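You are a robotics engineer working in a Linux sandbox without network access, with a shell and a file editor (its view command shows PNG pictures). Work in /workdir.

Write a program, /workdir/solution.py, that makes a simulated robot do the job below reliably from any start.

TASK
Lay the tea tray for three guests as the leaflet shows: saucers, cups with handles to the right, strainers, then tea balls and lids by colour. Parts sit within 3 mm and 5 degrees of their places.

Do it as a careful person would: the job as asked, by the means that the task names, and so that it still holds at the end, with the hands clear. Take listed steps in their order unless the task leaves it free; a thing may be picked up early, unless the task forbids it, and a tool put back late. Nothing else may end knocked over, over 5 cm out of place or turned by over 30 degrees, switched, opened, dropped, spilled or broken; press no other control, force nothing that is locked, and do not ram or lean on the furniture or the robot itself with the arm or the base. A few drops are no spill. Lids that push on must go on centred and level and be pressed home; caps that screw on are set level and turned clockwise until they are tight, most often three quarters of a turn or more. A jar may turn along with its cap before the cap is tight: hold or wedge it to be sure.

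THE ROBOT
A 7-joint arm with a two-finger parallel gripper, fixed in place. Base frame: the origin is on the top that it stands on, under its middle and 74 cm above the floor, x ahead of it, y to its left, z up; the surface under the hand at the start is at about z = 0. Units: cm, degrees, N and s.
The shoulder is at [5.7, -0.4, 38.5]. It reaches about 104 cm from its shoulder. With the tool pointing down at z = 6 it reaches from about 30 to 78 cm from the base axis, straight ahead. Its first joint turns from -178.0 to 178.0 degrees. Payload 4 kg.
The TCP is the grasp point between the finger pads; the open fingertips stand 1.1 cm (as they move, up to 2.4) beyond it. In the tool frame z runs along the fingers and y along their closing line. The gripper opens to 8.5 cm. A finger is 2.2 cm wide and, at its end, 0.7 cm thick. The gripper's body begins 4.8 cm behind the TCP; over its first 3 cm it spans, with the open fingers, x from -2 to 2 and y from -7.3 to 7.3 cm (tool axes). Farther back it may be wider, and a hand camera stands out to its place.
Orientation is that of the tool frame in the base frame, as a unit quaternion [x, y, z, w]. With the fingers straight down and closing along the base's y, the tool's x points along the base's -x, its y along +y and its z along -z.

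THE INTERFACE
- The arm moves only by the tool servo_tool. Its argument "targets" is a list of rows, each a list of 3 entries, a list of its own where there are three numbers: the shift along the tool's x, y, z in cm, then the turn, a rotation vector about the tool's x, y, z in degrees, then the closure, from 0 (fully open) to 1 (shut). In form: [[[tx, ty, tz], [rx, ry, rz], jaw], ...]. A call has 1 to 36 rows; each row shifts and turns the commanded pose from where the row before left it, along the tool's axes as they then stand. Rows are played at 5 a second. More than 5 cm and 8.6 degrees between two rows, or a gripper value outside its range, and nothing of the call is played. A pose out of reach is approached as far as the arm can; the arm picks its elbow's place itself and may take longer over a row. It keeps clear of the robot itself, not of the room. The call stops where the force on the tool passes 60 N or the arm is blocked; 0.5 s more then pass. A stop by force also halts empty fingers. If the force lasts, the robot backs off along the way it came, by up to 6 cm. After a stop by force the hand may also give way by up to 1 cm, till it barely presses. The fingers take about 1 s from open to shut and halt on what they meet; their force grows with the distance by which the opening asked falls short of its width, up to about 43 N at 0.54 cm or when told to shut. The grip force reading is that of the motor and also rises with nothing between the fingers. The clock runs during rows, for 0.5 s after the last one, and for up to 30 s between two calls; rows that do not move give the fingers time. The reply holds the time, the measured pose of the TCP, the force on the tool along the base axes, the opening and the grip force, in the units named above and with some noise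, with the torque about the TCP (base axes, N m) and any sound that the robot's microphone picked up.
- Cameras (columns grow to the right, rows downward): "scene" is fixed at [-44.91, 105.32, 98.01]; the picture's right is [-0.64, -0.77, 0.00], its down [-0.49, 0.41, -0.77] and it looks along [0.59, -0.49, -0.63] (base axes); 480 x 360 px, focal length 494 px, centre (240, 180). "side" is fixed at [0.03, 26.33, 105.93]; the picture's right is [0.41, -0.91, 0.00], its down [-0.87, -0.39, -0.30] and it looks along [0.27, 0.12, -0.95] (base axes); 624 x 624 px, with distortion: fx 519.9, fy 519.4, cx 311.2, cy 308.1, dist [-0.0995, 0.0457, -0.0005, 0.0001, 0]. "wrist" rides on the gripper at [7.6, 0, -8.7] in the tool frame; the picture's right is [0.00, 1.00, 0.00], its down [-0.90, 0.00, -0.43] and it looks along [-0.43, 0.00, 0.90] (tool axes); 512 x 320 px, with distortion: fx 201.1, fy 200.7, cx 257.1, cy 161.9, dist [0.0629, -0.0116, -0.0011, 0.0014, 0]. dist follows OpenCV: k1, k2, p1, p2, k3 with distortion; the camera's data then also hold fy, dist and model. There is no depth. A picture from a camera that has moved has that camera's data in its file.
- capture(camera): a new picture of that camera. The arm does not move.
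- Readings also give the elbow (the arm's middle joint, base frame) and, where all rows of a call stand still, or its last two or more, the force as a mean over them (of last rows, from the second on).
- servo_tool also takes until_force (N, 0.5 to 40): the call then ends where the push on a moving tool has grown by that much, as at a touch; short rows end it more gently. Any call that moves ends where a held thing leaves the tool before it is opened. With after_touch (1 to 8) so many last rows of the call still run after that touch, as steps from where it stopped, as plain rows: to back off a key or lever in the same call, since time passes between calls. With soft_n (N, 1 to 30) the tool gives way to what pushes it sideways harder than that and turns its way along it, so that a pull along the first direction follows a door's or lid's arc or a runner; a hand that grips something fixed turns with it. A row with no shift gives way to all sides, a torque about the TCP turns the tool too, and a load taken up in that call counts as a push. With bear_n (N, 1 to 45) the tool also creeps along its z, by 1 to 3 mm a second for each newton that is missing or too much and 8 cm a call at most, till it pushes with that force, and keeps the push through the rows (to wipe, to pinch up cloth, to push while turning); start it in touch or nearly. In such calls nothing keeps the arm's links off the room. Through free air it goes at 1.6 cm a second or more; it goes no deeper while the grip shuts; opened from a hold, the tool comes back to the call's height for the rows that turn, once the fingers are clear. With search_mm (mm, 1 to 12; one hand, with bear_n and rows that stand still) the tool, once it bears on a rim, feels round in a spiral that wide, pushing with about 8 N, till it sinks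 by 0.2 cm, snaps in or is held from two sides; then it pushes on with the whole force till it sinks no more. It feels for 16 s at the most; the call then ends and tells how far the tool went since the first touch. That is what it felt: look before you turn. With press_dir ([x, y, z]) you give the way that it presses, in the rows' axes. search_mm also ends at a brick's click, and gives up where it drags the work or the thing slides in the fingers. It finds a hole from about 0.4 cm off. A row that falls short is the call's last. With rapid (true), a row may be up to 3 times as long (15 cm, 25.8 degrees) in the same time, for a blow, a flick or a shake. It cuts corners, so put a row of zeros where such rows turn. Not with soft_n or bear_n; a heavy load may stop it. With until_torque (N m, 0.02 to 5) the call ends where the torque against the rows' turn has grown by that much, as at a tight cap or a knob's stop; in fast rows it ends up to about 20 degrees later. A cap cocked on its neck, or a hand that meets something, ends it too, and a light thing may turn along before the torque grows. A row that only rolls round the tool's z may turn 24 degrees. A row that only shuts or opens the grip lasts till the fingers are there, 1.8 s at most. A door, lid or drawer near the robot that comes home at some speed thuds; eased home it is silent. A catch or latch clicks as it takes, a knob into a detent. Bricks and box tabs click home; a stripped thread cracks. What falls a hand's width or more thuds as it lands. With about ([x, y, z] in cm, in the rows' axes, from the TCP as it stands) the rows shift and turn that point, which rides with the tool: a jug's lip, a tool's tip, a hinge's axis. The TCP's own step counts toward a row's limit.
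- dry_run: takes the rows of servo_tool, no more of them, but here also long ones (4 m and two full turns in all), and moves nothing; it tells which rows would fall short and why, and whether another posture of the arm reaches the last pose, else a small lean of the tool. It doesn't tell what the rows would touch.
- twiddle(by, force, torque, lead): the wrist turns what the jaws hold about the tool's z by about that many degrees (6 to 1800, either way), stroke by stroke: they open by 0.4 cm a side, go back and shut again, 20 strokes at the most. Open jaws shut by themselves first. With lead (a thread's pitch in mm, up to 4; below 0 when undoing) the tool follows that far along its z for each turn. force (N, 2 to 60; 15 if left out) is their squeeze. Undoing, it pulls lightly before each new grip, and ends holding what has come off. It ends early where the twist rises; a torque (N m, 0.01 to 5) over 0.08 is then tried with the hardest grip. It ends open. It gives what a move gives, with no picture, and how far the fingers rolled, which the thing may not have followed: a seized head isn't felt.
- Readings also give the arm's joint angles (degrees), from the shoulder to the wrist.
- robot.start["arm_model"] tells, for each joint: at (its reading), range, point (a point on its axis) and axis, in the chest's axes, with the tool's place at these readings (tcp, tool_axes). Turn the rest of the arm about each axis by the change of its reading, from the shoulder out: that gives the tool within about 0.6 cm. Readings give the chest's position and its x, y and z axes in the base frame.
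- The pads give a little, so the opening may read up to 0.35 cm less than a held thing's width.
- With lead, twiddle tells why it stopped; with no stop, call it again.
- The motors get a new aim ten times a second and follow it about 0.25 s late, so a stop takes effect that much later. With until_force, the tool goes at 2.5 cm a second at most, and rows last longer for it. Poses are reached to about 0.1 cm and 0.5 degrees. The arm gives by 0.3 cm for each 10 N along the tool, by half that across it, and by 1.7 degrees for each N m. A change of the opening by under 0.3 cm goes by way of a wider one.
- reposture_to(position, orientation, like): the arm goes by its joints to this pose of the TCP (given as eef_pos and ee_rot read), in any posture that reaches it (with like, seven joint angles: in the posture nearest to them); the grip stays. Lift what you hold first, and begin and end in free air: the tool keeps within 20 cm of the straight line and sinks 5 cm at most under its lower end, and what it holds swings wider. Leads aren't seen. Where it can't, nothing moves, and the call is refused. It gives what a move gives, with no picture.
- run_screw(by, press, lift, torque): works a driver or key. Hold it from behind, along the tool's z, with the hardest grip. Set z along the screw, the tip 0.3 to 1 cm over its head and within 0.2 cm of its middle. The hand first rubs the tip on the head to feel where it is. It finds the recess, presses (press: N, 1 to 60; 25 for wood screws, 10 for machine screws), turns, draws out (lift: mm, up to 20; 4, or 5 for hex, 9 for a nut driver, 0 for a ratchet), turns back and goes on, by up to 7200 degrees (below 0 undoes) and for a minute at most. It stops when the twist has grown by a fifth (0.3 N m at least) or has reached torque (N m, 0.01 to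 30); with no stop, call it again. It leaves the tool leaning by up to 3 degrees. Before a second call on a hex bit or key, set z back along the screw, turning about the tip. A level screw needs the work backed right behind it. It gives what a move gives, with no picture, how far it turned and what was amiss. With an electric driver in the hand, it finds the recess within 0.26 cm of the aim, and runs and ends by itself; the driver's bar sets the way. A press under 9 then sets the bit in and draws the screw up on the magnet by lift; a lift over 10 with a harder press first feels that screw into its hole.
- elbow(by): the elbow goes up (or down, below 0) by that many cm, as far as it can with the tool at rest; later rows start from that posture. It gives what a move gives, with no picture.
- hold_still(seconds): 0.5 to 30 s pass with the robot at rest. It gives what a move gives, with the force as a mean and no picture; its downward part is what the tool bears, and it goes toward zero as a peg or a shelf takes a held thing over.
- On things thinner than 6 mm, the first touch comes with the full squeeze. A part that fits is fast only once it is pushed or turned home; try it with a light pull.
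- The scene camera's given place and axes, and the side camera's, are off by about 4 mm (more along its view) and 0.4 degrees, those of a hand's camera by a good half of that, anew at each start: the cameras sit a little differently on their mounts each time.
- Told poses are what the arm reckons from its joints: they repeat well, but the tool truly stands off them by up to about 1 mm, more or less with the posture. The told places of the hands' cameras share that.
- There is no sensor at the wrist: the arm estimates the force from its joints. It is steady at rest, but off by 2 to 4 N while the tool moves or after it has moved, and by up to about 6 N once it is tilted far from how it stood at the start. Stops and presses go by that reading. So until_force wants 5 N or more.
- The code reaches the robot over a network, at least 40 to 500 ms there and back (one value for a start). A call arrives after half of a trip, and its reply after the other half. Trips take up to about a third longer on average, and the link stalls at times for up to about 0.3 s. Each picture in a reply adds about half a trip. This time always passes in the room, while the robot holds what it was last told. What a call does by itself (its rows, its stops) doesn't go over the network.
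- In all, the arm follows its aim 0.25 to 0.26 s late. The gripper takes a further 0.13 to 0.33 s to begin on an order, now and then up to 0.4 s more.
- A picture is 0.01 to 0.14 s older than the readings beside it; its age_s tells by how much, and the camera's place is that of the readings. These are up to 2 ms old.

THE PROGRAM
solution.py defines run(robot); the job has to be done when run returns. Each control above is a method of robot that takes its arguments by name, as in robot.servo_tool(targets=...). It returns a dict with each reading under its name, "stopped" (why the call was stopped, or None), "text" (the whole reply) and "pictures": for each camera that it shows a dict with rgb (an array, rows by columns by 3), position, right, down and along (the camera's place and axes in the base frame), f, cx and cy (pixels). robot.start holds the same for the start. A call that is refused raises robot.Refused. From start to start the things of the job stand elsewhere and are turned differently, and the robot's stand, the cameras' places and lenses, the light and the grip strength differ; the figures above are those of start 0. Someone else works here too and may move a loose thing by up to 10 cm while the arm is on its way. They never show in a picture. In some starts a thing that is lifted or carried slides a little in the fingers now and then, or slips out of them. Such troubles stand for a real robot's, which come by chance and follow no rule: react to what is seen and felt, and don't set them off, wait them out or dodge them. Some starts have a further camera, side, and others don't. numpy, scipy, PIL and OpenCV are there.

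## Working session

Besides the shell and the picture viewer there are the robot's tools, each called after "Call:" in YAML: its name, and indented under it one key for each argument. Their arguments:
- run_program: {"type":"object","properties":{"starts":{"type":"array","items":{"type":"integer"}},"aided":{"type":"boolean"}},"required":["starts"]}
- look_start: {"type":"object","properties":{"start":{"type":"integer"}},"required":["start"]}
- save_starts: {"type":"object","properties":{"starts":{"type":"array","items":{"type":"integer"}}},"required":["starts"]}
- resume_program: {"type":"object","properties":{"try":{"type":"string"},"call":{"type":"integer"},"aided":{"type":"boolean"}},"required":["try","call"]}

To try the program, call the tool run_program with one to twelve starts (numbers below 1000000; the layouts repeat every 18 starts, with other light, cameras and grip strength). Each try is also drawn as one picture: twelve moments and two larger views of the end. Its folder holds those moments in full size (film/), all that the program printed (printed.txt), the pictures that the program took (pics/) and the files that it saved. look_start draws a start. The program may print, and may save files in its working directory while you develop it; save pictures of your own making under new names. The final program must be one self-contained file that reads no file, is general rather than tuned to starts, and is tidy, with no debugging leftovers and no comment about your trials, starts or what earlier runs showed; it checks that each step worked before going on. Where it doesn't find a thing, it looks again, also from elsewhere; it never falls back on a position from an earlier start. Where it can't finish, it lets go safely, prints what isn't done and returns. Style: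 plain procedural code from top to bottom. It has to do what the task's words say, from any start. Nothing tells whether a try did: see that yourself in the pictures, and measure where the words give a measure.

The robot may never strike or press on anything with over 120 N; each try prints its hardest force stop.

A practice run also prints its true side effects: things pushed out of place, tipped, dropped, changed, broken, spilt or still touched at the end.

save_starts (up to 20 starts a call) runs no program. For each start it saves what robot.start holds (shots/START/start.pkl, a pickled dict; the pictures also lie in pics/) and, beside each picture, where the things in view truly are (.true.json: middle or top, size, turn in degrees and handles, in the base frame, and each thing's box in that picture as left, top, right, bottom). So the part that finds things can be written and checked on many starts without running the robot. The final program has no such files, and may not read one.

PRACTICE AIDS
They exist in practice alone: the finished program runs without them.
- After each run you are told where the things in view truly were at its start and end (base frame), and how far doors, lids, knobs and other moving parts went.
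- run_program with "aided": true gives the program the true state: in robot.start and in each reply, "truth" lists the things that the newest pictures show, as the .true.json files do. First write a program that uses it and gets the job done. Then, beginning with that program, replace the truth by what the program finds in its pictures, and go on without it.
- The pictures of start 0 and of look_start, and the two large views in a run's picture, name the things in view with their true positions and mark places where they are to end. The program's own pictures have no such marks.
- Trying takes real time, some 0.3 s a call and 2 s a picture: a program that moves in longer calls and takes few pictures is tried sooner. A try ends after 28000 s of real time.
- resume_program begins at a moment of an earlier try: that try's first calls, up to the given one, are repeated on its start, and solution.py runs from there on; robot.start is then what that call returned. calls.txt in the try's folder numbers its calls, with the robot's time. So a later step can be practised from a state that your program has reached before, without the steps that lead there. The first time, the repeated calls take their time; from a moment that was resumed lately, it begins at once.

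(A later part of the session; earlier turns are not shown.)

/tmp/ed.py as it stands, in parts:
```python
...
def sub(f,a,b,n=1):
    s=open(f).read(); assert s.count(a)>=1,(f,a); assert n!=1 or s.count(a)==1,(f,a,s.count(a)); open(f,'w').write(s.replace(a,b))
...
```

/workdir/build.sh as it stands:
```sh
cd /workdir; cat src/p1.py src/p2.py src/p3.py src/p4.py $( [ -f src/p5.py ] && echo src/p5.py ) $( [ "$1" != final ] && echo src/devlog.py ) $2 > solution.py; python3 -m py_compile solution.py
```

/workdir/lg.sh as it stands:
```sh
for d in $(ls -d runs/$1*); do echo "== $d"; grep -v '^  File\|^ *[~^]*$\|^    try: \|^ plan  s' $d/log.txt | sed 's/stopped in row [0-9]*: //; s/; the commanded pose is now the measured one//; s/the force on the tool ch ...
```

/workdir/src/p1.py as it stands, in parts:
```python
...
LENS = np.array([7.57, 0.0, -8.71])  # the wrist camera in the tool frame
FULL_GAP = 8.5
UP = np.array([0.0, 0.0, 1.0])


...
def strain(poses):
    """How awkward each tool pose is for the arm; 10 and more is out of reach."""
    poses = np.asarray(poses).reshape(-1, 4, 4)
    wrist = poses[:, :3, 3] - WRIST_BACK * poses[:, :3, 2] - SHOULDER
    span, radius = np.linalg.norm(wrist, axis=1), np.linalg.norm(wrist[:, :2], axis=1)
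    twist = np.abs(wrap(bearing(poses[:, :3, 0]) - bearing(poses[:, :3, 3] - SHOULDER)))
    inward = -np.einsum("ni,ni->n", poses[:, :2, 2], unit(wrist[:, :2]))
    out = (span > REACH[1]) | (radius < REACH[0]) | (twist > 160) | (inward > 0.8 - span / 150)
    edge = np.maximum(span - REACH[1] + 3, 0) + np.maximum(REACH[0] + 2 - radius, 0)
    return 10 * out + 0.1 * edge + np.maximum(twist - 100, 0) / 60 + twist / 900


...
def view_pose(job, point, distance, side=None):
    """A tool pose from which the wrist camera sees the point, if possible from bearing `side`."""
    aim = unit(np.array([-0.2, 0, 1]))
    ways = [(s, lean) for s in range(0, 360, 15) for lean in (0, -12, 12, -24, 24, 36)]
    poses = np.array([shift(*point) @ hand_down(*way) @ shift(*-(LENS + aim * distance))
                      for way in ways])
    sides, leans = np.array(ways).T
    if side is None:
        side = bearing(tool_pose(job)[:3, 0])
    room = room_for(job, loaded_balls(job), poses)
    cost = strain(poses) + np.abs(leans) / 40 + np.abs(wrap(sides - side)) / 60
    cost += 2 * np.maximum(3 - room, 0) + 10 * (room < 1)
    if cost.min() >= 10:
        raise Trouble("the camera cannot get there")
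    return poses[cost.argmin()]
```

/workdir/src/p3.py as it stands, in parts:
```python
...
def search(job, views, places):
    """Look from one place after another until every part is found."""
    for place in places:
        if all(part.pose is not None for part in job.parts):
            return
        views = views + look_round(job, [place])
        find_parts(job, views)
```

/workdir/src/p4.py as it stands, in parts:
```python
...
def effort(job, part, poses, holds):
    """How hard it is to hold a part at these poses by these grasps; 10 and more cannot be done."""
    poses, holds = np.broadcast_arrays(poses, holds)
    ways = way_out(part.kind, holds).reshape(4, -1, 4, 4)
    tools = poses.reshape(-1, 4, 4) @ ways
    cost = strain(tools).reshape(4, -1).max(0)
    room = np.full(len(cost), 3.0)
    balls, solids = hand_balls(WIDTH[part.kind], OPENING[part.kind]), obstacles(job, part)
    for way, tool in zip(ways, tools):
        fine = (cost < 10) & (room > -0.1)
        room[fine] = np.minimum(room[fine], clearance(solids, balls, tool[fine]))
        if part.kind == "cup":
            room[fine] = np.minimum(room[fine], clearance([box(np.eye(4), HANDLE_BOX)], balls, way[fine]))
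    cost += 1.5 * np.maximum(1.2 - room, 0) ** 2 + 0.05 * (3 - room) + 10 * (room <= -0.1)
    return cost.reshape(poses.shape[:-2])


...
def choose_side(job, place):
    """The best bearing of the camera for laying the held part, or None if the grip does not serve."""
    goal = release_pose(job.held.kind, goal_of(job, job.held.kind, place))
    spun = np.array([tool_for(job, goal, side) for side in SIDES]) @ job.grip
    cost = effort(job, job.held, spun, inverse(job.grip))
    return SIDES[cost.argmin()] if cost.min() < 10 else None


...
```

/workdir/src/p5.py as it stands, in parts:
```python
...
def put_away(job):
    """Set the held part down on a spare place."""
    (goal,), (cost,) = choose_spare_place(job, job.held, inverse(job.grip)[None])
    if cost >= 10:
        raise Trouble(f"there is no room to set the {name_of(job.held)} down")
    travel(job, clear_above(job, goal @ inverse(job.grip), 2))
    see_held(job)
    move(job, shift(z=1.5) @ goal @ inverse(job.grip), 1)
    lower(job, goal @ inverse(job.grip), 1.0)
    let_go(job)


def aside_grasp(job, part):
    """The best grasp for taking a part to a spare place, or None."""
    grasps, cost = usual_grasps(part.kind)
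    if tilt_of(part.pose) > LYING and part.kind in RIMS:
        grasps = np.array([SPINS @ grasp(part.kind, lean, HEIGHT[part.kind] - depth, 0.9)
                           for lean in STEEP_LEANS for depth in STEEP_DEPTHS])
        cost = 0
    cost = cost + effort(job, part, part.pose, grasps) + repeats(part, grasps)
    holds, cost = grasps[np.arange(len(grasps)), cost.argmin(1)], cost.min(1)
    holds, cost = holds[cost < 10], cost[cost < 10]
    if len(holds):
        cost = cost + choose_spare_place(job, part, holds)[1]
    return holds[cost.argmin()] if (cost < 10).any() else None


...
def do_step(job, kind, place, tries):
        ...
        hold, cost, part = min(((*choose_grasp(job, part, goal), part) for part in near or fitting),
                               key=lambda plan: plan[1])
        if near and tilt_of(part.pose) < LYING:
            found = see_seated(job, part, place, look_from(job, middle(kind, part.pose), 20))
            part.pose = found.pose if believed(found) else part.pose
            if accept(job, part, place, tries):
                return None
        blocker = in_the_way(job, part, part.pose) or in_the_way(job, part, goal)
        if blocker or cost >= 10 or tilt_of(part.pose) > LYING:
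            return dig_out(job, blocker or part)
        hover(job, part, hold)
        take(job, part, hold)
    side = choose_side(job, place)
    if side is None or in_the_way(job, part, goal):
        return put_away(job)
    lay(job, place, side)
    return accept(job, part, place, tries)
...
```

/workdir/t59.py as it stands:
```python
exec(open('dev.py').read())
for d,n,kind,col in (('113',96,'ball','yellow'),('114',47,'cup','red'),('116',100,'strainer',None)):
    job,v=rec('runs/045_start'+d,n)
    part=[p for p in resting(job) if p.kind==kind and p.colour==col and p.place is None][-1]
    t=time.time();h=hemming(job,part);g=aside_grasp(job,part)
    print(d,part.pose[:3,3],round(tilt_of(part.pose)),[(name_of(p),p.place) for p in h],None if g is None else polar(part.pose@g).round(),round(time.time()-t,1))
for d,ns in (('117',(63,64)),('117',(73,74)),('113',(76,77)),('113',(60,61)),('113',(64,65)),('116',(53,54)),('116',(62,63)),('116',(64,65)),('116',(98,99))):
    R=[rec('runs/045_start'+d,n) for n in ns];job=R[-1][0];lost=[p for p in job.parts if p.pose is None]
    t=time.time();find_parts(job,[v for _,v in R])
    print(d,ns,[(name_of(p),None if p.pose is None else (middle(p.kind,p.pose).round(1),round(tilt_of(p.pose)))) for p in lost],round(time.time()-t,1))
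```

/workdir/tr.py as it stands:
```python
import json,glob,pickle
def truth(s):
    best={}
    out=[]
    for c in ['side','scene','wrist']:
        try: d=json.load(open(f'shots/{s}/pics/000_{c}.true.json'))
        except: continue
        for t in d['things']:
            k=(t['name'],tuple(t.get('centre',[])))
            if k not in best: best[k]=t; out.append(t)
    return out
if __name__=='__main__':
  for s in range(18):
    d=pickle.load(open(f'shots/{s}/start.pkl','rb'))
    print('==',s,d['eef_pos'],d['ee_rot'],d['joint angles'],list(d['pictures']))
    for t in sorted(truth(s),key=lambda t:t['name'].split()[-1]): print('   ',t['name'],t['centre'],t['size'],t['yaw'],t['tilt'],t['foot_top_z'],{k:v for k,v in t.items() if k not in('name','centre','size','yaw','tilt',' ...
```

```bash
cd /workdir && cat > /tmp/e5.py <<'EOF'
exec(open('/tmp/ed.py').read())
sub('src/p1.py','"""How awkward each tool pose is for the arm; 10 and more is out of reach."""','"""How awkward each tool pose is for the arm."""')
sub('src/p1.py','return 10 * out +','return BARRED * out +')
sub('src/p1.py','+ 10 * (room < 1)\n    if cost.min() >= 10:','+ BARRED * (room < 1)\n    if cost.min() >= BARRED:')
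sub('src/p1.py','FULL_GAP = 8.5\n','FULL_GAP = 8.5\nBARRED = 50  # the cost of a pose that is out of reach or has no room\n')
sub('src/p4.py','by these grasps; 10 and more cannot be done."""','by these grasps."""')
sub('src/p4.py','fine = (cost < 10)','fine = (cost < BARRED)')
sub('src/p4.py','+ 10 * (room <= -0.1)','+ BARRED * (room <= -0.1)')
sub('src/p4.py','cost.min() < 10','cost.min() < BARRED')
sub('src/p5.py','if cost >= 10:','if cost >= BARRED:')
sub('src/p5.py','holds[cost < 10], cost[cost < 10]','holds[cost < BARRED], cost[cost < BARRED]')
sub('src/p5.py','(cost < 10).any()','(cost < BARRED).any()')
sub('src/p5.py','cost >= 10 or','cost >= BARRED or')
EOF
python3 /tmp/e5.py; python3 t59.py | head -3; sh build.sh dev
```

```text
113 [33.92 44.43  1.5 ] 0 [('strainer', 0), ('yellow cup', 0)] None 0.2
114 [31.53 33.94  4.46] 91 [] [ 56.  35.   5. -16.  -4.   0.] 0.4
116 [ 32.26 -11.01   0.95] 0 [] [-23.  28.   7.  -1.   0.  -0.] 0.4
```

Call:
run_program:
  starts: [114,115,213,218,212,210,206,207]
  aided: true

```text
start 114: the program ran to its end; ended at 664 s after 326 calls; force stops 0; side effects: none; picture: runs/049_start114/film.png
truly, at the start (base frame, cm): bamboo tea tray middle [37.8, 30.0, 2.4], turned -90.0 degrees; saucer middle [41.8, 65.0, 1.9], turned -90.0 degrees; yellow tea cup middle [33.9, -5.9, 4.5], turned -106.0 degrees; tea strainer middle [32.3, 7.5, 3.2], turned -90.0 degrees; yellow tea ball middle [12.0, 43.7, 1.3], turned -91.0 degrees; yellow cup lid middle [12.8, 28.1, 1.7], turned -148.0 degrees; saucer middle [29.3, 65.0, 1.9], turned -90.0 degrees; red tea cup middle [42.3, 6.2, 4.5], turned -90.0 degrees; tea strainer middle [22.3, 9.0, 3.2], turned -90.0 degrees; red tea ball middle [15.9, 57.9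, 2.2], turned -163.0 degrees; red cup lid middle [26.6, 20.3, 2.6], turned -145.0 degrees; saucer middle [40.3, 53.5, 1.9], turned -90.0 degrees; green tea cup middle [53.6, -1.1, 3.6], turned -115.0 degrees; tea strainer middle [20.7, 0.6, 3.2], turned -179.0 degrees; green tea ball middle [28.3, 53.5, 2.4], turned -90.0 degrees; green cup lid middle [26.5, 35.5, 2.6], turned -105.0 degrees
truly, at the end (base frame, cm): bamboo tea tray middle [37.8, 30.0, 2.4], turned -90.0 degrees; saucer middle [37.6, 19.6, 2.5], turned -151.0 degrees; yellow tea cup middle [37.6, 39.2, 5.9], turned -89.0 degrees; tea strainer middle [37.5, 40.4, 8.1], turned -54.0 degrees; yellow tea ball middle [37.4, 40.4, 7.6], turned -123.0 degrees; yellow cup lid middle [37.5, 40.4, 11.4], turned -172.0 degrees; saucer middle [37.5, 40.5, 2.5], turned -158.0 degrees; red tea cup middle [37.6, 28.7, 5.9], turned -89.0 degrees; tea strainer middle [37.6, 30.0, 8.1], turned -102.0 degrees; red tea ball middle [37.4, 29.9, 7.6], turned 161.0 degrees; red cup lid middle [37.6, 30.0, 11.4], turned -147.0 degrees; saucer middle [37.6, 30.0, 2.5], turned -157.0 degrees; green tea cup middle [37.6, 18.2, 5.9], turned -90.0 degrees; tea strainer middle [37.6, 19.6, 8.1], turned -91.0 degrees; green tea ball middle [37.6, 19.6, 7.6], turned -126.0 degrees; green cup lid middle [37.7, 19.7, 11.4], turned -132.0 degrees
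The tray is laid.

start 115: the program ran to its end; ended at 689 s after 332 calls; force stops 0; side effects: none; picture: runs/049_start115/film.png
truly, at the start (base frame, cm): bamboo tea tray middle [37.8, 40.0, 2.4], turned -90.0 degrees; saucer middle [41.8, 75.0, 1.9], turned -90.0 degrees; yellow tea cup middle [31.3, 5.2, 4.5], turned -90.0 degrees; tea strainer middle [32.3, 17.5, 3.2], turned -90.0 degrees; yellow tea ball middle [11.6, 57.1, 1.3], turned -137.0 degrees; yellow cup lid middle [12.1, 33.4, 1.7], turned 33.0 degrees; saucer middle [29.3, 75.0, 1.9], turned -90.0 degrees; red tea cup middle [42.3, 16.2, 4.5], turned -90.0 degrees; tea strainer middle [22.3, 19.0, 3.2], turned -90.0 degrees; red tea ball middle [18.6, 63.7, 2.2], turned -134.0 degrees; red cup lid middle [26.4, 27.3, 2.6], turned 14.0 degrees; saucer middle [40.3, 63.5, 1.9], turned -90.0 degrees; green tea cup middle [45.5, -4.0, 3.8], turned -32.0 degrees; tea strainer middle [22.9, 10.7, 3.2], turned -21.0 degrees; green tea ball middle [28.3, 63.5, 2.4], turned -90.0 degrees; green cup lid middle [14.5, 44.7, 2.3], turned -83.0 degrees
truly, at the end (base frame, cm): bamboo tea tray middle [37.9, 40.0, 2.4], turned -90.0 degrees; saucer middle [37.7, 29.6, 2.5], turned -154.0 degrees; yellow tea cup middle [37.8, 49.2, 5.9], turned -90.0 degrees; tea strainer middle [37.7, 50.4, 8.1], turned -67.0 degrees; yellow tea ball middle [37.8, 50.3, 7.6], turned -166.0 degrees; yellow cup lid middle [37.6, 50.4, 11.4], turned 9.0 degrees; saucer middle [37.7, 40.0, 2.5], turned -161.0 degrees; red tea cup middle [37.8, 38.8, 5.9], turned -88.0 degrees; tea strainer middle [37.7, 40.0, 8.1], turned -110.0 degrees; red tea ball middle [37.6, 39.9, 7.6], turned -162.0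 degrees; red cup lid middle [37.7, 40.1, 11.4], turned 13.0 degrees; saucer middle [37.7, 50.4, 2.5], turned -155.0 degrees; green tea cup middle [37.8, 28.4, 5.9], turned -89.0 degrees; tea strainer middle [37.8, 29.6, 8.1], turned 31.0 degrees; green tea ball middle [37.7, 29.6, 7.6], turned -118.0 degrees; green cup lid middle [37.8, 29.5, 11.4], turned -119.0 degrees
The tray is laid.

start 213: the program ran to its end; ended at 836 s after 426 calls; force stops 0; side effects: none; picture: runs/049_start213/film.png
truly, at the start (base frame, cm): bamboo tea tray middle [37.8, 30.0, 2.4], turned -90.0 degrees; saucer middle [41.8, 65.0, 1.9], turned -90.0 degrees; yellow tea cup middle [24.6, -13.2, 4.0], turned -173.0 degrees; tea strainer middle [34.3, 1.6, 3.2], turned -98.0 degrees; yellow tea ball middle [21.3, 49.0, 2.4], turned -90.0 degrees; yellow cup lid middle [16.6, 30.5, 2.6], turned -142.0 degrees; saucer middle [29.3, 65.0, 1.9], turned -90.0 degrees; red tea cup middle [42.3, 6.2, 4.5], turned -90.0 degrees; tea strainer middle [21.0, 10.0, 3.2], turned 67.0 degrees; red tea ball middle [13.4, 58.3, 1.3], turned -39.0 degrees; red cup lid middle [22.8, 20.0, 2.6], turned -90.0 degrees; saucer middle [40.3, 53.5, 1.9], turned -90.0 degrees; green tea cup middle [46.9, -8.0, 4.5], turned 15.0 degrees; tea strainer middle [21.3, -0.5, 3.2], turned -90.0 degrees; green tea ball middle [24.8, 55.9, 2.2], turned -157.0 degrees; green cup lid middle [22.8, 40.0, 2.6], turned -90.0 degrees
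truly, at the end (base frame, cm): bamboo tea tray middle [38.0, 30.0, 2.4], turned -90.0 degrees; saucer middle [37.7, 30.0, 2.5], turned -156.0 degrees; yellow tea cup middle [37.8, 39.2, 5.9], turned -89.0 degrees; tea strainer middle [37.8, 40.5, 8.1], turned -50.0 degrees; yellow tea ball middle [37.9, 40.5, 7.6], turned -110.0 degrees; yellow cup lid middle [37.8, 40.5, 11.4], turned -163.0 degrees; saucer middle [37.7, 40.5, 2.5], turned -159.0 degrees; red tea cup middle [37.9, 28.7, 5.9], turned -89.0 degrees; tea strainer middle [37.9, 19.6, 8.1], turned 53.0 degrees; red tea ball middle [37.9, 30.2, 7.6], turned -6.0 degrees; red cup lid middle [38.0, 30.1, 11.4], turned -93.0 degrees; saucer middle [37.8, 19.7, 2.5], turned 80.0 degrees; green tea cup middle [38.0, 18.4, 5.9], turned -90.0 degrees; tea strainer middle [37.9, 30.1, 8.1], turned -26.0 degrees; green tea ball middle [37.9, 19.7, 7.6], turned 163.0 degrees; green cup lid middle [37.9, 19.7, 11.4], turned -126.0 degrees
Looking again: stopped in row 16: the held thing left the tool; the commanded pose is now the measured one.
Looking again: the saucer is not where it was.
Looking again: no saucer is to be seen.
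Looking again: the grip on the saucer has not held.
The tray is laid.

start 218: the program ran to its end; ended at 724 s after 375 calls; force stops 0; side effects: none; picture: runs/049_start218/film.png
truly, at the start (base frame, cm): bamboo tea tray middle [55.0, 1.6, 2.4], turned -135.0 degrees; saucer middle [82.6, 23.5, 1.9], turned -135.0 degrees; yellow tea cup middle [24.4, -19.5, 4.5], turned -3.0 degrees; tea strainer middle [36.7, -11.5, 3.2], turned -73.0 degrees; yellow tea ball middle [52.3, 32.7, 1.3], turned 67.0 degrees; yellow cup lid middle [47.9, 11.5, 2.6], turned -179.0 degrees; saucer middle [73.8, 32.3, 1.9], turned -135.0 degrees; red tea cup middle [41.4, -21.6, 4.5], turned 137.0 degrees; tea strainer middle [29.2, -2.3, 3.2], turned -135.0 degrees; red tea ball middle [62.3, 37.8, 2.2], turned 136.0 degrees; red cup lid middle [34.2, 7.9, 2.6], turned 82.0 degrees; saucer middle [73.4, 16.4, 1.9], turned -135.0 degrees; green tea cup middle [41.0, -36.7, 3.7], turned -133.0 degrees; tea strainer middle [21.8, -8.3, 3.2], turned -135.0 degrees; green tea ball middle [64.9, 24.9, 2.4], turned -135.0 degrees; green cup lid middle [53.7, 19.1, 2.6], turned 112.0 degrees
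truly, at the end (base frame, cm): bamboo tea tray middle [55.1, 1.5, 2.4], turned -135.0 degrees; saucer middle [47.6, -5.7, 2.5], turned 154.0 degrees; yellow tea cup middle [61.4, 8.1, 5.9], turned -134.0 degrees; tea strainer middle [62.3, 9.0, 8.1], turned -46.0 degrees; yellow tea ball middle [62.2, 9.0, 7.6], turned 115.0 degrees; yellow cup lid middle [62.3, 9.1, 11.4], turned 173.0 degrees; saucer middle [54.9, 1.6, 2.5], turned 156.0 degrees; red tea cup middle [54.1, 0.9, 5.9], turned -135.0 degrees; tea strainer middle [55.0, 1.8, 8.1], turned -51.0 degrees; red tea ball middle [55.0, 1.6, 7.6], turned 109.0 degrees; red cup lid middle [55.0, 1.8, 11.4], turned 71.0 degrees; saucer middle [62.3, 9.0, 2.5], turned 159.0 degrees; green tea cup middle [46.7, -6.6, 5.9], turned -134.0 degrees; tea strainer middle [47.6, -5.7, 8.1], turned -163.0 degrees; green tea ball middle [47.7, -5.8, 7.6], turned -168.0 degrees; green cup lid middle [47.6, -5.7, 11.4], turned 79.0 degrees
Looking again: stopped in row 5: the held thing left the tool; the commanded pose is now the measured one.
The tray is laid.

start 212: the program ran to its end; ended at 876 s after 470 calls; force stops 0; side effects: none; picture: runs/049_start212/film.png
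truly, at the start (base frame, cm): bamboo tea tray middle [37.8, 30.0, 2.4], turned -90.0 degrees; saucer middle [41.8, 65.0, 1.9], turned -90.0 degrees; yellow tea cup middle [25.0, -15.3, 2.3], turned 147.0 degrees; tea strainer middle [33.1, 2.2, 3.2], turned -175.0 degrees; yellow tea ball middle [15.9, 50.1, 2.2], turned 99.0 degrees; yellow cup lid middle [23.8, 25.7, 2.6], turned 95.0 degrees; saucer middle [29.3, 65.0, 1.9], turned -90.0 degrees; red tea cup middle [42.3, 6.2, 4.5], turned -90.0 degrees; tea strainer middle [22.3, 9.0, 3.2], turned -90.0 degrees; red tea ball middle [16.7, 56.4, 2.2], turned 173.0 degrees; red cup lid middle [20.4, 16.8, 2.6], turned -80.0 degrees; saucer middle [40.3, 53.5, 1.9], turned -90.0 degrees; green tea cup middle [48.5, -10.5, 4.5], turned 17.0 degrees; tea strainer middle [23.3, 0.1, 3.2], turned 110.0 degrees; green tea ball middle [27.0, 56.0, 2.2], turned -97.0 degrees; green cup lid middle [18.3, 37.6, 2.6], turned -180.0 degrees
truly, at the end (base frame, cm): bamboo tea tray middle [37.8, 30.0, 2.4], turned -90.0 degrees; saucer middle [37.6, 19.6, 2.5], turned -150.0 degrees; yellow tea cup middle [37.6, 39.2, 5.9], turned -88.0 degrees; tea strainer middle [37.5, 40.5, 8.1], turned -127.0 degrees; yellow tea ball middle [37.6, 40.6, 7.6], turned 70.0 degrees; yellow cup lid middle [37.5, 40.4, 11.4], turned 92.0 degrees; saucer middle [37.6, 40.4, 2.5], turned -161.0 degrees; red tea cup middle [37.8, 28.8, 5.9], turned -86.0 degrees; tea strainer middle [37.7, 30.1, 8.1], turned 162.0 degrees; red tea ball middle [37.6, 30.1, 7.6], turned 136.0 degrees; red cup lid middle [37.6, 30.1, 11.4], turned -89.0 degrees; saucer middle [37.6, 30.0, 2.5], turned -157.0 degrees; green tea cup middle [37.7, 18.3, 5.9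], turned -90.0 degrees; tea strainer middle [37.6, 19.6, 8.1], turned -118.0 degrees; green tea ball middle [37.6, 19.7, 7.6], turned 78.0 degrees; green cup lid middle [37.6, 19.7, 11.4], turned 140.0 degrees
Looking again: stopped in row 9: the held thing left the tool; the commanded pose is now the measured one.
The tray is laid.

start 210: the program ran to its end; ended at 660 s after 357 calls; force stops 0; side effects: none; picture: runs/049_start210/film.png
truly, at the start (base frame, cm): bamboo tea tray middle [37.8, 35.0, 2.4], turned -90.0 degrees; saucer middle [41.8, 70.0, 1.9], turned -90.0 degrees; yellow tea cup middle [32.1, -7.4, 4.3], turned 60.0 degrees; tea strainer middle [32.3, 12.5, 3.2], turned -90.0 degrees; yellow tea ball middle [21.3, 54.0, 2.4], turned -90.0 degrees; yellow cup lid middle [20.3, 34.1, 2.6], turned -40.0 degrees; saucer middle [29.3, 70.0, 1.9], turned -90.0 degrees; red tea cup middle [42.3, 11.2, 4.5], turned -90.0 degrees; tea strainer middle [23.7, 15.3, 3.2], turned 17.0 degrees; red tea ball middle [16.1, 57.1, 2.2], turned -113.0 degrees; red cup lid middle [19.6, 24.4, 2.6], turned 76.0 degrees; saucer middle [40.3, 58.5, 1.9], turned -90.0 degrees; green tea cup middle [46.6, -3.2, 4.5], turned 37.0 degrees; tea strainer middle [24.6, 6.9, 3.2], turned 0.0 degrees; green tea ball middle [26.3, 56.6, 2.2], turned -28.0 degrees; green cup lid middle [21.5, 46.2, 2.6], turned 140.0 degrees
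truly, at the end (base frame, cm): bamboo tea tray middle [37.9, 35.0, 2.4], turned -90.0 degrees; saucer middle [37.7, 24.6, 2.5], turned -159.0 degrees; yellow tea cup middle [37.7, 44.2, 5.9], turned -90.0 degrees; tea strainer middle [37.7, 45.4, 8.1], turned -58.0 degrees; yellow tea ball middle [37.7, 45.4, 7.6], turned -110.0 degrees; yellow cup lid middle [37.7, 45.5, 11.4], turned -51.0 degrees; saucer middle [37.7, 35.0, 2.5], turned -163.0 degrees; red tea cup middle [37.7, 33.8, 5.9], turned -90.0 degrees; tea strainer middle [37.7, 35.0, 8.1], turned -56.0 degrees; red tea ball middle [37.8, 35.0, 7.6], turned -145.0 degrees; red cup lid middle [37.7, 35.0, 11.4], turned 64.0 degrees; saucer middle [37.7, 45.5, 2.5], turned -154.0 degrees; green tea cup middle [37.8, 23.4, 5.9], turned -90.0 degrees; tea strainer middle [37.7, 24.6, 8.1], turned -56.0 degrees; green tea ball middle [37.7, 24.6, 7.6], turned -64.0 degrees; green cup lid middle [37.7, 24.6, 11.4], turned 104.0 degrees
The tray is laid.

start 206: the program ran to its end; ended at 701 s after 388 calls; force stops 0; side effects: none; picture: runs/049_start206/film.png
truly, at the start (base frame, cm): bamboo tea tray middle [55.0, 1.6, 2.4], turned -135.0 degrees; saucer middle [82.6, 23.5, 1.9], turned -135.0 degrees; yellow tea cup middle [23.3, -24.4, 4.5], turned -141.0 degrees; tea strainer middle [35.2, -10.5, 3.2], turned -135.0 degrees; yellow tea ball middle [51.8, 32.3, 1.3], turned -144.0 degrees; yellow cup lid middle [46.5, 10.6, 2.6], turned -68.0 degrees; saucer middle [73.8, 32.3, 1.9], turned -135.0 degrees; red tea cup middle [42.4, -18.3, 4.5], turned -168.0 degrees; tea strainer middle [31.9, -1.6, 3.2], turned -43.0 degrees; red tea ball middle [57.6, 34.5, 2.2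], turned 97.0 degrees; red cup lid middle [31.8, 12.1, 2.2], turned -166.0 degrees; saucer middle [73.4, 16.4, 1.9], turned -135.0 degrees; green tea cup middle [36.0, -29.4, 4.5], turned -80.0 degrees; tea strainer middle [25.7, -9.7, 3.2], turned 134.0 degrees; green tea ball middle [68.7, 24.7, 2.2], turned 29.0 degrees; green cup lid middle [54.0, 21.1, 2.6], turned -1.0 degrees
truly, at the end (base frame, cm): bamboo tea tray middle [55.1, 1.5, 2.4], turned -135.0 degrees; saucer middle [47.6, -5.6, 2.5], turned 161.0 degrees; yellow tea cup middle [61.5, 8.1, 5.9], turned -134.0 degrees; tea strainer middle [62.4, 9.1, 8.1], turned -106.0 degrees; yellow tea ball middle [62.8, 9.0, 7.6], turned -100.0 degrees; yellow cup lid middle [62.4, 9.1, 11.4], turned -76.0 degrees; saucer middle [55.0, 1.7, 2.5], turned 157.0 degrees; red tea cup middle [54.2, 0.8, 5.9], turned -133.0 degrees; tea strainer middle [55.0, 1.7, 8.1], turned -37.0 degrees; red tea ball middle [55.2, 1.7, 7.6], turned 65.0 degrees; red cup lid middle [55.0, 1.7, 11.4], turned 165.0 degrees; saucer middle [62.3, 9.0, 2.5], turned 161.0 degrees; green tea cup middle [46.7, -6.6, 5.9], turned -135.0 degrees; tea strainer middle [47.7, -5.6, 8.1], turned 154.0 degrees; green tea ball middle [47.7, -5.5, 7.6], turned 1.0 degrees; green cup lid middle [47.6, -5.7, 11.4], turned -31.0 degrees
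The tray is laid.

start 207: the program ran to its end; ended at 633 s after 343 calls; force stops 0; side effects: none; picture: runs/049_start207/film.png
truly, at the start (base frame, cm): bamboo tea tray middle [37.8, 40.0, 2.4], turned -90.0 degrees; saucer middle [58.4, 71.9, 1.0], turned 21.0 degrees; yellow tea cup middle [32.6, 3.5, 4.5], turned -92.0 degrees; tea strainer middle [32.3, 17.5, 3.2], turned -90.0 degrees; yellow tea ball middle [21.3, 59.0, 2.4], turned -90.0 degrees; yellow cup lid middle [11.3, 52.2, 1.7], turned 71.0 degrees; saucer middle [29.3, 75.0, 1.9], turned -90.0 degrees; red tea cup middle [42.3, 16.2, 4.5], turned -90.0 degrees; tea strainer middle [22.3, 23.6, 3.2], turned 93.0 degrees; red tea ball middle [20.0, 63.3, 2.2], turned -61.0 degrees; red cup lid middle [20.9, 32.4, 2.6], turned -105.0 degrees; saucer middle [40.3, 63.5, 1.9], turned -90.0 degrees; green tea cup middle [46.0, 2.4, 4.5], turned -147.0 degrees; tea strainer middle [21.4, 6.7, 3.2], turned 39.0 degrees; green tea ball middle [32.8, 60.5, 2.2], turned 81.0 degrees; green cup lid middle [25.4, 50.1, 2.6], turned -70.0 degrees
truly, at the end (base frame, cm): bamboo tea tray middle [37.9, 40.0, 2.4], turned -90.0 degrees; saucer middle [37.7, 29.6, 2.5], turned -1.0 degrees; yellow tea cup middle [37.8, 49.1, 5.9], turned -90.0 degrees; tea strainer middle [37.7, 40.1, 8.1], turned -70.0 degrees; yellow tea ball middle [37.8, 50.4, 7.6], turned -110.0 degrees; yellow cup lid middle [37.8, 50.5, 11.4], turned 43.0 degrees; saucer middle [37.7, 40.0, 2.5], turned -160.0 degrees; red tea cup middle [37.8, 38.7, 5.9], turned -89.0 degrees; tea strainer middle [37.7, 50.4, 8.1], turned 92.0 degrees; red tea ball middle [37.8, 40.1, 7.6], turned -85.0 degrees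; red cup lid middle [37.7, 40.1, 11.4], turned -117.0 degrees; saucer middle [37.7, 50.4, 2.5], turned -177.0 degrees; green tea cup middle [37.7, 28.3, 5.9], turned -91.0 degrees; tea strainer middle [37.8, 29.7, 8.1], turned 66.0 degrees; green tea ball middle [37.8, 29.6, 7.6], turned 56.0 degrees; green cup lid middle [37.7, 29.6, 11.4], turned -94.0 degrees
The tray is laid.
```

```bash
cd /workdir && python3 res.py 049; for s in 213 218 212; do sh lg.sh 049_start$s | grep -B4 -A7 "!! \(travel\|lay\|take\)" | cut -c1-200 | head -50; done
```

```text
049_start114 sa 0.16 0.02 0.02 | cu 0.07(+1) 0.07(+1) 0.15(+0) | st 0.12 0.02 0.02 | ba 0.22 0.24 0.02 | li 0.12 0.02 0.13 | laid 15 t 663.4 cpu 31 !! 0
049_start115 sa 0.02 0.02 0.02 | cu 0.09(+0) 0.06(+2) 0.08(+1) | st 0.02 0.02 0.08 | ba 0.13 0.16 0.02 | li 0.12 0.10 0.13 | laid 15 t 689.1 cpu 31 !! 0
049_start206 sa 0.03 0.08 0.13 | cu 0.05(+1) 0.12(+2) 0.04(+0) | st 0.14 0.08 0.15 | ba 0.47 0.24 0.24 | li 0.14 0.08 0.03 | laid 15 t 700.5 cpu 34 !! 5
049_start207 sa 0.02 0.02 0.02 | cu 0.09(+0) 0.08(+1) 0.05(-1) | st 0.02 0.10 0.13 | ba 0.08 0.13 0.08 | li 0.13 0.10 0.02 | laid 15 t 632.9 cpu 31 !! 0
049_start210 sa 0.10 0.02 0.02 | cu 0.05(+0) 0.05(+0) 0.09(+0) | st 0.02 0.02 0.02 | ba 0.02 0.08 0.02 | li 0.10 0.02 0.02 | laid 15 t 660.2 cpu 32 !! 1
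049_start212 sa 0.02 0.02 0.02 | cu 0.08(+2) 0.10(+4) 0.09(+0) | st 0.16 0.13 0.02 | ba 0.20 0.10 0.10 | li 0.12 0.10 0.10 | laid 15 t 876.1 cpu 56 !! 4
049_start213 sa 0.16 0.12 0.10 | cu 0.07(+1) 0.08(+1) 0.19(+0) | st 0.10 0.13 0.08 | ba 0.13 0.22 0.13 | li 0.10 0.21 0.13 | laid 15 t 836.3 cpu 40 !! 9
049_start218 sa 0.03 0.08 0.03 | cu 0.06(+1) 0.16(+0) 0.06(+1) | st 0.03 0.17 0.03 | ba 0.13 0.04 0.11 | li 0.12 0.17 0.03 | laid 15 t 723.8 cpu 41 !! 2
 INPLACE saucer [-0.05 0.01] tilt 0.0 
HOVER saucer [40.3 53.5 0.9] polar [57. 62. 3. 11. 0. -0.] t 93.3 [ 59 48 7 97 -8 35 -44]
 refit saucer v13 s0.99/1.00 d [ 0.03 -0.03 0.05] err [0.07 0.01 0.05] tilt 0.0/0
 held v14 0.79 0.98 0.99 d [-0.1 0.02 0.01] [ 0. -0. -0.] err [ 0.08 -0.01 0.11] tilt 0.0/0 gap 8.48 17.2
!! travel: the held thing left the tool stopped in row 16: the held thing left the tool; the commanded pose is now the measured one [ 56 43 5 121 -12 17 -42]
 follow v16 s0.81/1.07 [37.67 30.04] -89.97 [0. 0.]
 found [(' saucer', [30.6, 33.8, 1.8], 'err [-0.32 -0.1 -0.32] tilt 23.5/34')] v16
 review lost [] v16 sa0.59/2.0
 found [] v16
 follow v18 s0.89/1.70 [37.7 30.02] -90.1 [ 0.03 -0.02]
 review lost [' saucer'] v18 sa0.23/2.0
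 found [] v18
--
 !! OFF saucer [-0.02 0.17] tilt 4.5 
HOVER saucer [38. 19.6 1.7] polar [ 34. 36. 4. -38. -3. -4.] t 261.9 [ 36 33 2 126 -4 22 -31]
 refit saucer v39 s1.00/1.00 d [0. 0.03 0.04] err [-0.02 0.08 0.08] tilt 4.8/5
!! see_held: the saucer is not in the fingers [ 39 47 4 128 -4 2 -36]
!! take: the grip on the saucer has not held [ 39 47 4 128 -4 2 -36]
 follow v42 s0.91/1.43 [37.72 30.04] -90.05 [0. 0.]
 found [(' saucer', [38.2, 19.7, 1.8], 'err [-0.03 0.02 0.08] tilt 3.9/6')] v42
 review lost [] v42 
 found [] v42
 follow v44 s0.92/1.77 [37.78 30.05] -89.87 [0.06 0.01]
 review lost [] v44 
 found [] v44
 seated saucer v17 s0.99/1.00 d [-0.04 -0.03 0.05] err [-0.18 0.18 0.05] tilt 0.0/0
 INPLACE saucer [ 0.04 -0.04] tilt 0.0 
HOVER saucer [82.4 23.6 0.9] polar [ 17. 78. 3. -1. -0. -20.] t 127.5 [ 24 44 15 113 0 16 -58]
 refit saucer v18 s1.00/1.00 d [-0.04 -0.01 0.03] err [-0.22 0.07 0.03] tilt 0.0/0
!! take: the held thing left the tool stopped in row 5: the held thing left the tool; the commanded pose is now the measured one [ 14 75 -10 48 15 38 -8]
 follow v20 s0.95/0.21 [54.78 1.78] -134.91 [0. 0.]
 found [(' saucer', [82.1, 23.6, 0.9], 'err [-0.13 0.11 0. ] tilt 0.0/0')] v20
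 review lost [] v20 
 found [] v20
 follow v22 s0.96/1.74 [54.8 1.78] -134.95 [ 0.02 -0. ]
 review lost [] v22 
 found [] v22
survey [-0.05 0.12 0.3 ] [-0.17 -0. -0.13] [37.56 30.02 0.9 ] []
HOVER saucer [29.2 65. 0.9] polar [70. 67. 3. 2. 0. -0.] t 66.1 [-35 25 -18 114 11 42 100]
 refit saucer v9 s0.99/1.00 d [0.06 0.02 0.06] err [-0. -0.01 0.06] tilt 0.0/0
 held v10 0.98 0.98 0.99 d [0. 0.06 0.03] [ 0. -0. 0.] err [-0.01 0. 0.05] tilt 0.6/1 gap 8.47 15.3
!! travel: the held thing left the tool stopped in row 9: the held thing left the tool; the commanded pose is now the measured one [ 66 53 4 89 -4 38 -35]
 ** MOVED green tea ball [27.0, 56.0, 2.2] [21.2, 53.0, 2.2] 117 v11
 follow v12 s0.89/1.92 [37.56 30.02] -90.02 [0. 0.]
 found [(' saucer', [29.9, 58.4, 0.9], 'err [-0.11 -0.01 0. ] tilt 0.0/0')] v12
 review lost ['green ball'] v12 ba0.00/0.9
 found [('green ball', [21.0, 53.0, 0.9], 'err [-0.17 -0.01 0. ] tilt 0.0/117')] v12
 follow v14 s0.95/1.80 [37.53 29.98] -89.98 [-0.04 -0.04]
 review lost [] v14 cu0.63/0.9
```

```bash
cd /workdir && python3 - <<'EOF'
import glob,re,collections
C=collections.Counter();N=collections.Counter()
for d in sorted(glob.glob('runs/0[2-4]*')):
    try: L=open(d+'/log.txt').read().split('\n')
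    except: continue
    if not any(l.startswith('survey') for l in L) or int(d[5:8])<22: continue
    k=None;gf=None;ev=[]
    for i,l in enumerate(L):
        if l.startswith('HOVER'): k=re.search('saucer|cup|strainer|ball|lid',l)[0];N[k]+=1
        m=re.search(r'gap ([\d.]+) ([\d.]+)',l)
        if m: gf=m.groups()
        if l.startswith('!!') and ('left the tool' in l or 'not in the fingers' in l or 'has not held' in l and 'not in the fingers' not in L[i-1]):
            w=l.split(':')[0][3:]
            if w=='see_held' and 'take' in L[i+1]: w='take'
            r=re.search(r'row (\d+)',l)
            C[k,w]+=1;ev.append(f'{k}/{w}{r[1] if r else ""}{gf if k=="saucer" else ""}')
    if ev: print(d[5:],*ev)
print(N,C)
EOF
```

```text
022_start5 ball/take3 ball/see_held ball/see_held ball/see_held ball/see_held ball/see_held ball/see_held ball/see_held
030_start0 saucer/travel10('8.43', '25.0')
030_start4 lid/travel11
031_start13 saucer/see_heldNone
032_start11 lid/travel1
032_start37 saucer/see_held('8.43', '18.1')
032_start39 lid/travel9
032_start45 cup/travel14 cup/look_again7 strainer/take4
044_start101 cup/travel10 cup/take
044_start102 saucer/take5None lid/take
044_start107 saucer/take('8.42', '15.7') saucer/take('8.42', '15.7')
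044_start110 saucer/take5('8.4', '23.8')
045_start113 strainer/take
045_start117 strainer/take
049_start212 saucer/travel9('8.47', '15.3')
049_start213 saucer/travel16('8.48', '17.2') saucer/take('8.44', '17.0')
049_start218 saucer/take5('8.27', '16.3')
Counter({'saucer': 183, 'cup': 182, 'strainer': 170, 'lid': 161, 'ball': 157}) Counter({('ball', 'see_held'): 7, ('saucer', 'take'): 6, ('saucer', 'travel'): 3, ('lid', 'travel'): 3, ('strainer', 'take'): 3, ('saucer', 'see_held'): 2, ('cup', 'travel'): 2, ('ball', 'take'): 1, ('cup', 'look_again'): 1, ('cup', 'take'): 1, ('lid', 'take'): 1})
```

```bash
cd /workdir && sh lg.sh 049_start213 | sed -n 14,95p | grep -v "follow\|found \[\]" | cut -c1-190; sh lg.sh 049_start212 | grep -A12 "HOVER red cup" | cut -c1-190;  sh lg.sh 049_start206 | grep -B3 "!!" | cut -c1-190
```

```text
HOVER saucer [40.3 53.5 0.9] polar [57. 62. 3. 11. 0. -0.] t 93.3 [ 59 48 7 97 -8 35 -44]
 refit saucer v13 s0.99/1.00 d [ 0.03 -0.03 0.05] err [0.07 0.01 0.05] tilt 0.0/0
 held v14 0.79 0.98 0.99 d [-0.1 0.02 0.01] [ 0. -0. -0.] err [ 0.08 -0.01 0.11] tilt 0.0/0 gap 8.48 17.2
!! travel: the held thing left the tool stopped in row 16: the held thing left the tool; the commanded pose is now the measured one [ 56 43 5 121 -12 17 -42]
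 found [(' saucer', [30.6, 33.8, 1.8], 'err [-0.32 -0.1 -0.32] tilt 23.5/34')] v16
 review lost [] v16 sa0.59/2.0
 review lost [' saucer'] v18 sa0.23/2.0
HOVER saucer [41.8 65. 0.9] polar [ 61. 72. 3. -1. -0. -10.] t 133.1 [ 60 28 28 110 -18 47 -82]
 refit saucer v19 s0.16/1.00 d [ 0.16 -0.02 -0. ] err [ 6.78 0.88 -0. ] tilt 0.0/0
!! hover: the saucer is not where it was [60 65 -4 58 5 48 -4]
 found [(' saucer', [35.2, 64.1, 0.9], 'err [0. 0.03 0. ] tilt 0.0/0'), (' saucer', [37.5, 19.3, 1.5], 'err [ 6.22 -14.72 -0.48] tilt 1.3/34')] v21
 review lost [] v21 sa0.55/1.2
 review lost [' saucer'] v23 sa0.28/2.0
HOVER saucer [35.2 64.1 0.9] polar [66. 68. 3. -2. 0. 0.] t 161.9 [ 64 29 34 110 -22 48 -79]
 refit saucer v24 s0.99/1.00 d [0.01 0.04 0.06] err [0.01 0.07 0.06] tilt 0.0/0
 held v25 0.98 0.98 0.99 d [-0.01 0.02 0.02] [ 0. -0. 0.] err [0.07 0.01 0.12] tilt 0.1/0 gap 8.44 17.0
 held v26 0.91 0.91 0.92 d [-0.01 0. 0.01] [ 0. -0. 0.] err [-0. 0.01 0.13] tilt 0.4/0 gap 8.44 17.2
 tray v26 s0.73/1.45 [37.72 30.02 0.9 ] -90.07
 held v27 0.94 0.94 0.95 d [-0. -0. 0.01] [-0. -0. 0.] err [ 0.04 -0.01 0.05] tilt 0.3/0 gap 8.44 17.3
 touch 0.08 [0.3, 0.8, 1.7] [ 45. 42. 4. -45. -0. 0.]
 centre [ 0. -0.03 0.02] 1 
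 seated saucer v28 s0.99/1.00 d [-0.12 -0.03 0.06] err [0.02 0.04 0.06] tilt 0.0/0
 INPLACE saucer [ 0.08 -0.11] tilt 0.0 
!! do_step: no saucer is to be seen [ 54 42 11 113 -18 26 -30]
 found [(' saucer', [30.1, 33.9, 1.7], 'err [0.04 0.03 0.09] tilt 18.1/19')] v30
 review lost [] v30 
 review lost [] v32 
HOVER saucer [30.1 33.9 1.7] polar [ 53. 41. 4. 83. -14. -11.] t 219.4 [ 65 29 34 110 -22 48 -79]
 refit saucer v33 s0.99/1.00 d [-0.01 0.03 0. ] err [0.02 0.07 0.09] tilt 18.8/19
 held v34 0.89 0.90 0.90 d [0.01 0. 0.05] [ 0. -0. -0.] err [0.09 0.07 0.07] tilt 18.9/19 gap 8.44 16.9
 held v35 0.96 0.96 0.97 d [ 0. 0.01 -0.03] [-0. -0. -0.] err [ 0.04 -0. 0.05] tilt 0.3/0 gap 8.44 17.4
 tray v35 s0.79/0.63 [37.72 30.04 0.9 ] -90.05
 held v36 0.98 0.98 0.98 d [ 0. 0. -0.] [-0. -0. -0.] err [ 0.06 -0.02 0.13] tilt 0.3/0 gap 8.44 17.0
 touch 0.12 [0.6, 1.0, 0.7] [ 34. 36. 4. -34. 1. 0.]
 centre [-0. 0.03 0.01] 1 
 seated saucer v37 s0.99/1.00 d [ 0.16 -0. 0.21] err [-0.03 0.07 0.01] tilt 3.7/5
 !! OFF saucer [-0.04 0.16] tilt 3.7 
 seated saucer v38 s0.99/1.00 d [ 0.03 -0.02 0.04] err [-0.02 0.06 0.05] tilt 4.5/5
 !! OFF saucer [-0.02 0.17] tilt 4.5 
HOVER saucer [38. 19.6 1.7] polar [ 34. 36. 4. -38. -3. -4.] t 261.9 [ 36 33 2 126 -4 22 -31]
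 refit saucer v39 s1.00/1.00 d [0. 0.03 0.04] err [-0.02 0.08 0.08] tilt 4.8/5
!! see_held: the saucer is not in the fingers [ 39 47 4 128 -4 2 -36]
!! take: the grip on the saucer has not held [ 39 47 4 128 -4 2 -36]
 found [(' saucer', [38.2, 19.7, 1.8], 'err [-0.03 0.02 0.08] tilt 3.9/6')] v42
 review lost [] v42 
 review lost [] v44 
 seated saucer v45 s0.99/1.00 d [0.08 0.01 0.04] err [0.02 0.02 0.12] tilt 6.0/6
 !! OFF saucer [-0.07 0.41] tilt 6.0 
HOVER saucer [38.3 19.7 1.8] polar [ 34. 36. 4. -40. -3. -5.] t 298.8 [ 49 36 17 119 -21 28 -76]
 refit saucer v46 s1.00/1.00 d [-0.03 -0.02 -0.01] err [-0.01 -0. 0.11] tilt 6.2/6
 held v47 0.99 0.99 0.99 d [0. 0.03 0.04] [ 0. -0. 0.] err [ 0.03 0.01 -0.01] tilt 6.7/7 gap 8.53 21.9
 held v48 0.97 0.97 0.97 d [0. 0. 0.] [ 0. -0. 0.] err [ 0.09 -0.02 0.08] tilt 0.4/0 gap 8.53 21.9
 tray v48 s0.81/0.73 [37.78 30.05 0.9 ] -89.87
 held v49 0.96 0.96 0.96 d [ 0. -0. -0.] [ 0. -0. 0.] err [0.01 0.05 0.09] tilt 0.3/0 gap 8.53 22.6
 touch 0.02 [-0.5, -0.5, 1.0] [ 34. 36. 4. -38. 0. 0.]
 centre [ 0.01 -0.01 -0.02] 1 
 seated saucer v50 s0.99/1.00 d [0.04 0.02 0.03] err [ 0.04 -0.03 0.03] tilt 0.0/0
 INPLACE saucer [-0.02 0.03] tilt 0.0 
 review lost [] v52 
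HOVER yellow cup [ 25.6 -12.6 0.2] polar [-36. 24. 6. -95. 13. 10.] t 341.5 [ 50 27 14 109 -9 45 -92]
 refit yellow cup v53 s0.95/1.00 d [0.34 0.56 0.44] err [0.09 0.14 0.01] tilt 16.1/16 yaw -1.1
 held v54 0.87 0.90 0.91 d [0.01 0.03 0. ] [-0. -0. -0.2] err [0.12 0.12 0. ] tilt 16.0/16 yaw 0.1 gap 5.96 29.6
 held v55 0.71 0.86 0.90 d [ 0.21 -0.01 0.04] [-0. -0. -4.7] err [-0.03 0.05 0.04] tilt 0.3/1 yaw 0.0 gap 5.88 27.5
 refit saucer v55 s0.99/1.00 d [0.05 0.02 0.04] err [0.03 0.01 0.04] tilt 0.0/0
HOVER red cup [42.3 7.6 0.9] polar [ 12. 37. 7. -66. 0. 0.] t 319.1 [51 45 -2 92 2 43 28]
 refit red cup v42 s0.90/1.00 d [-0.07 -0.07 0.02] err [-0.13 0.03 0.02] tilt 0.0/0 yaw -0.4
 held v43 0.88 0.88 0.88 d [0. 0.06 0.01] [ 0. -0. -0.1] err [-0.16 0.02 0.07] tilt 0.6/1 yaw -0.3 gap 5.92 25.8
 held v44 0.86 0.87 0.88 d [ 0. 0. -0.] [ 0. -0. -0.1] err [-0.13 0. -0.03] tilt 0.3/0 yaw -0.2 gap 5.92 25.7
 refit saucer v44 s0.98/1.00 d [-0.01 0.04 0.06] err [-0.04 -0.06 0.06] tilt 0.0/0
 INPLACE saucer [ 0. -0.1] tilt 0.0 
 held v45 0.82 0.83 0.82 d [ 0. -0. -0.] [ 0. -0. -0.1] err [-0.06 -0.02 -0.04] tilt 0.3/0 yaw -0.6 gap 5.92 25.5
 touch -0.03 [0.0, 0.9, 0.5] [ 44. 44. 9. -98. -0. -0.]
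 centre [0.04 0.05 0.05] 7 
 seated red cup v46 s0.89/1.00 d [ 0. 0.08 -0.01] err [-0.09 -0.01 0.02] tilt 0.0/0 yaw 0.5
 INPLACE red cup [-0.12 0.04] tilt 0.0 yaw 0.5
HOVER green cup [ 47.2 -10.9 0.9] polar [-15. 43. 7. 56. 0. 0.] t 360.5 [ 66 41 34 110 -36 40 -65]
 refit green cup v47 s0.86/1.00 d [-0.02 -0.02 0.01] err [-0.08 -0.1 0.01] tilt 0.0/0 yaw -0.3
 touch 0.12 [-1.0, -2.6, 1.5] [ 11. 56. 4. -51. 0. -0.]
 centre [ 0.03 -0.01 -0.01] 1 
 seated saucer v12 s0.99/1.00 d [ 0.23 -0.12 0.18] err [-0. 0.01 -0.02] tilt 3.7/5
 !! OFF saucer [-0.08 0.22] tilt 3.7 
 seated saucer v13 s1.00/1.00 d [ 0. -0.03 0.07] err [-0.01 -0.02 0.05] tilt 4.3/5
 !! OFF saucer [-0.06 0.23] tilt 4.3 
--
 touch -0.01 [0.2, -1.4, 0.6] [ 2. 49. 12. -2. 0. -2.]
 centre [ 0.02 -0.02 -0.03] 6 
 seated strainer v57 s0.88/1.00 d [0.2 0.03 0.07] err [0.09 0.02 0.05] tilt 0.0/0
 !! OFF strainer [-0.12 0.17] tilt 0.0 
 seated strainer v58 s0.78/1.00 d [-0.03 -0.01 -0.06] err [ 0.06 0.01 -0.01] tilt 0.0/0
 !! OFF strainer [-0.09 0.16] tilt 0.0 
--
 touch -0.10 [0.4, -1.7, -0.2] [ 9. 57. 14. -1. 0. -1.]
 centre [-0.02 0.02 -0.04] 1 
 seated yellow lid v92 s0.89/1.00 d [ 0.14 0.07 -0.01] err [ 0.08 -0.01 0.03] tilt 0.0/0
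 !! OFF yellow lid [-0.18 -0.02] tilt 0.0 
```

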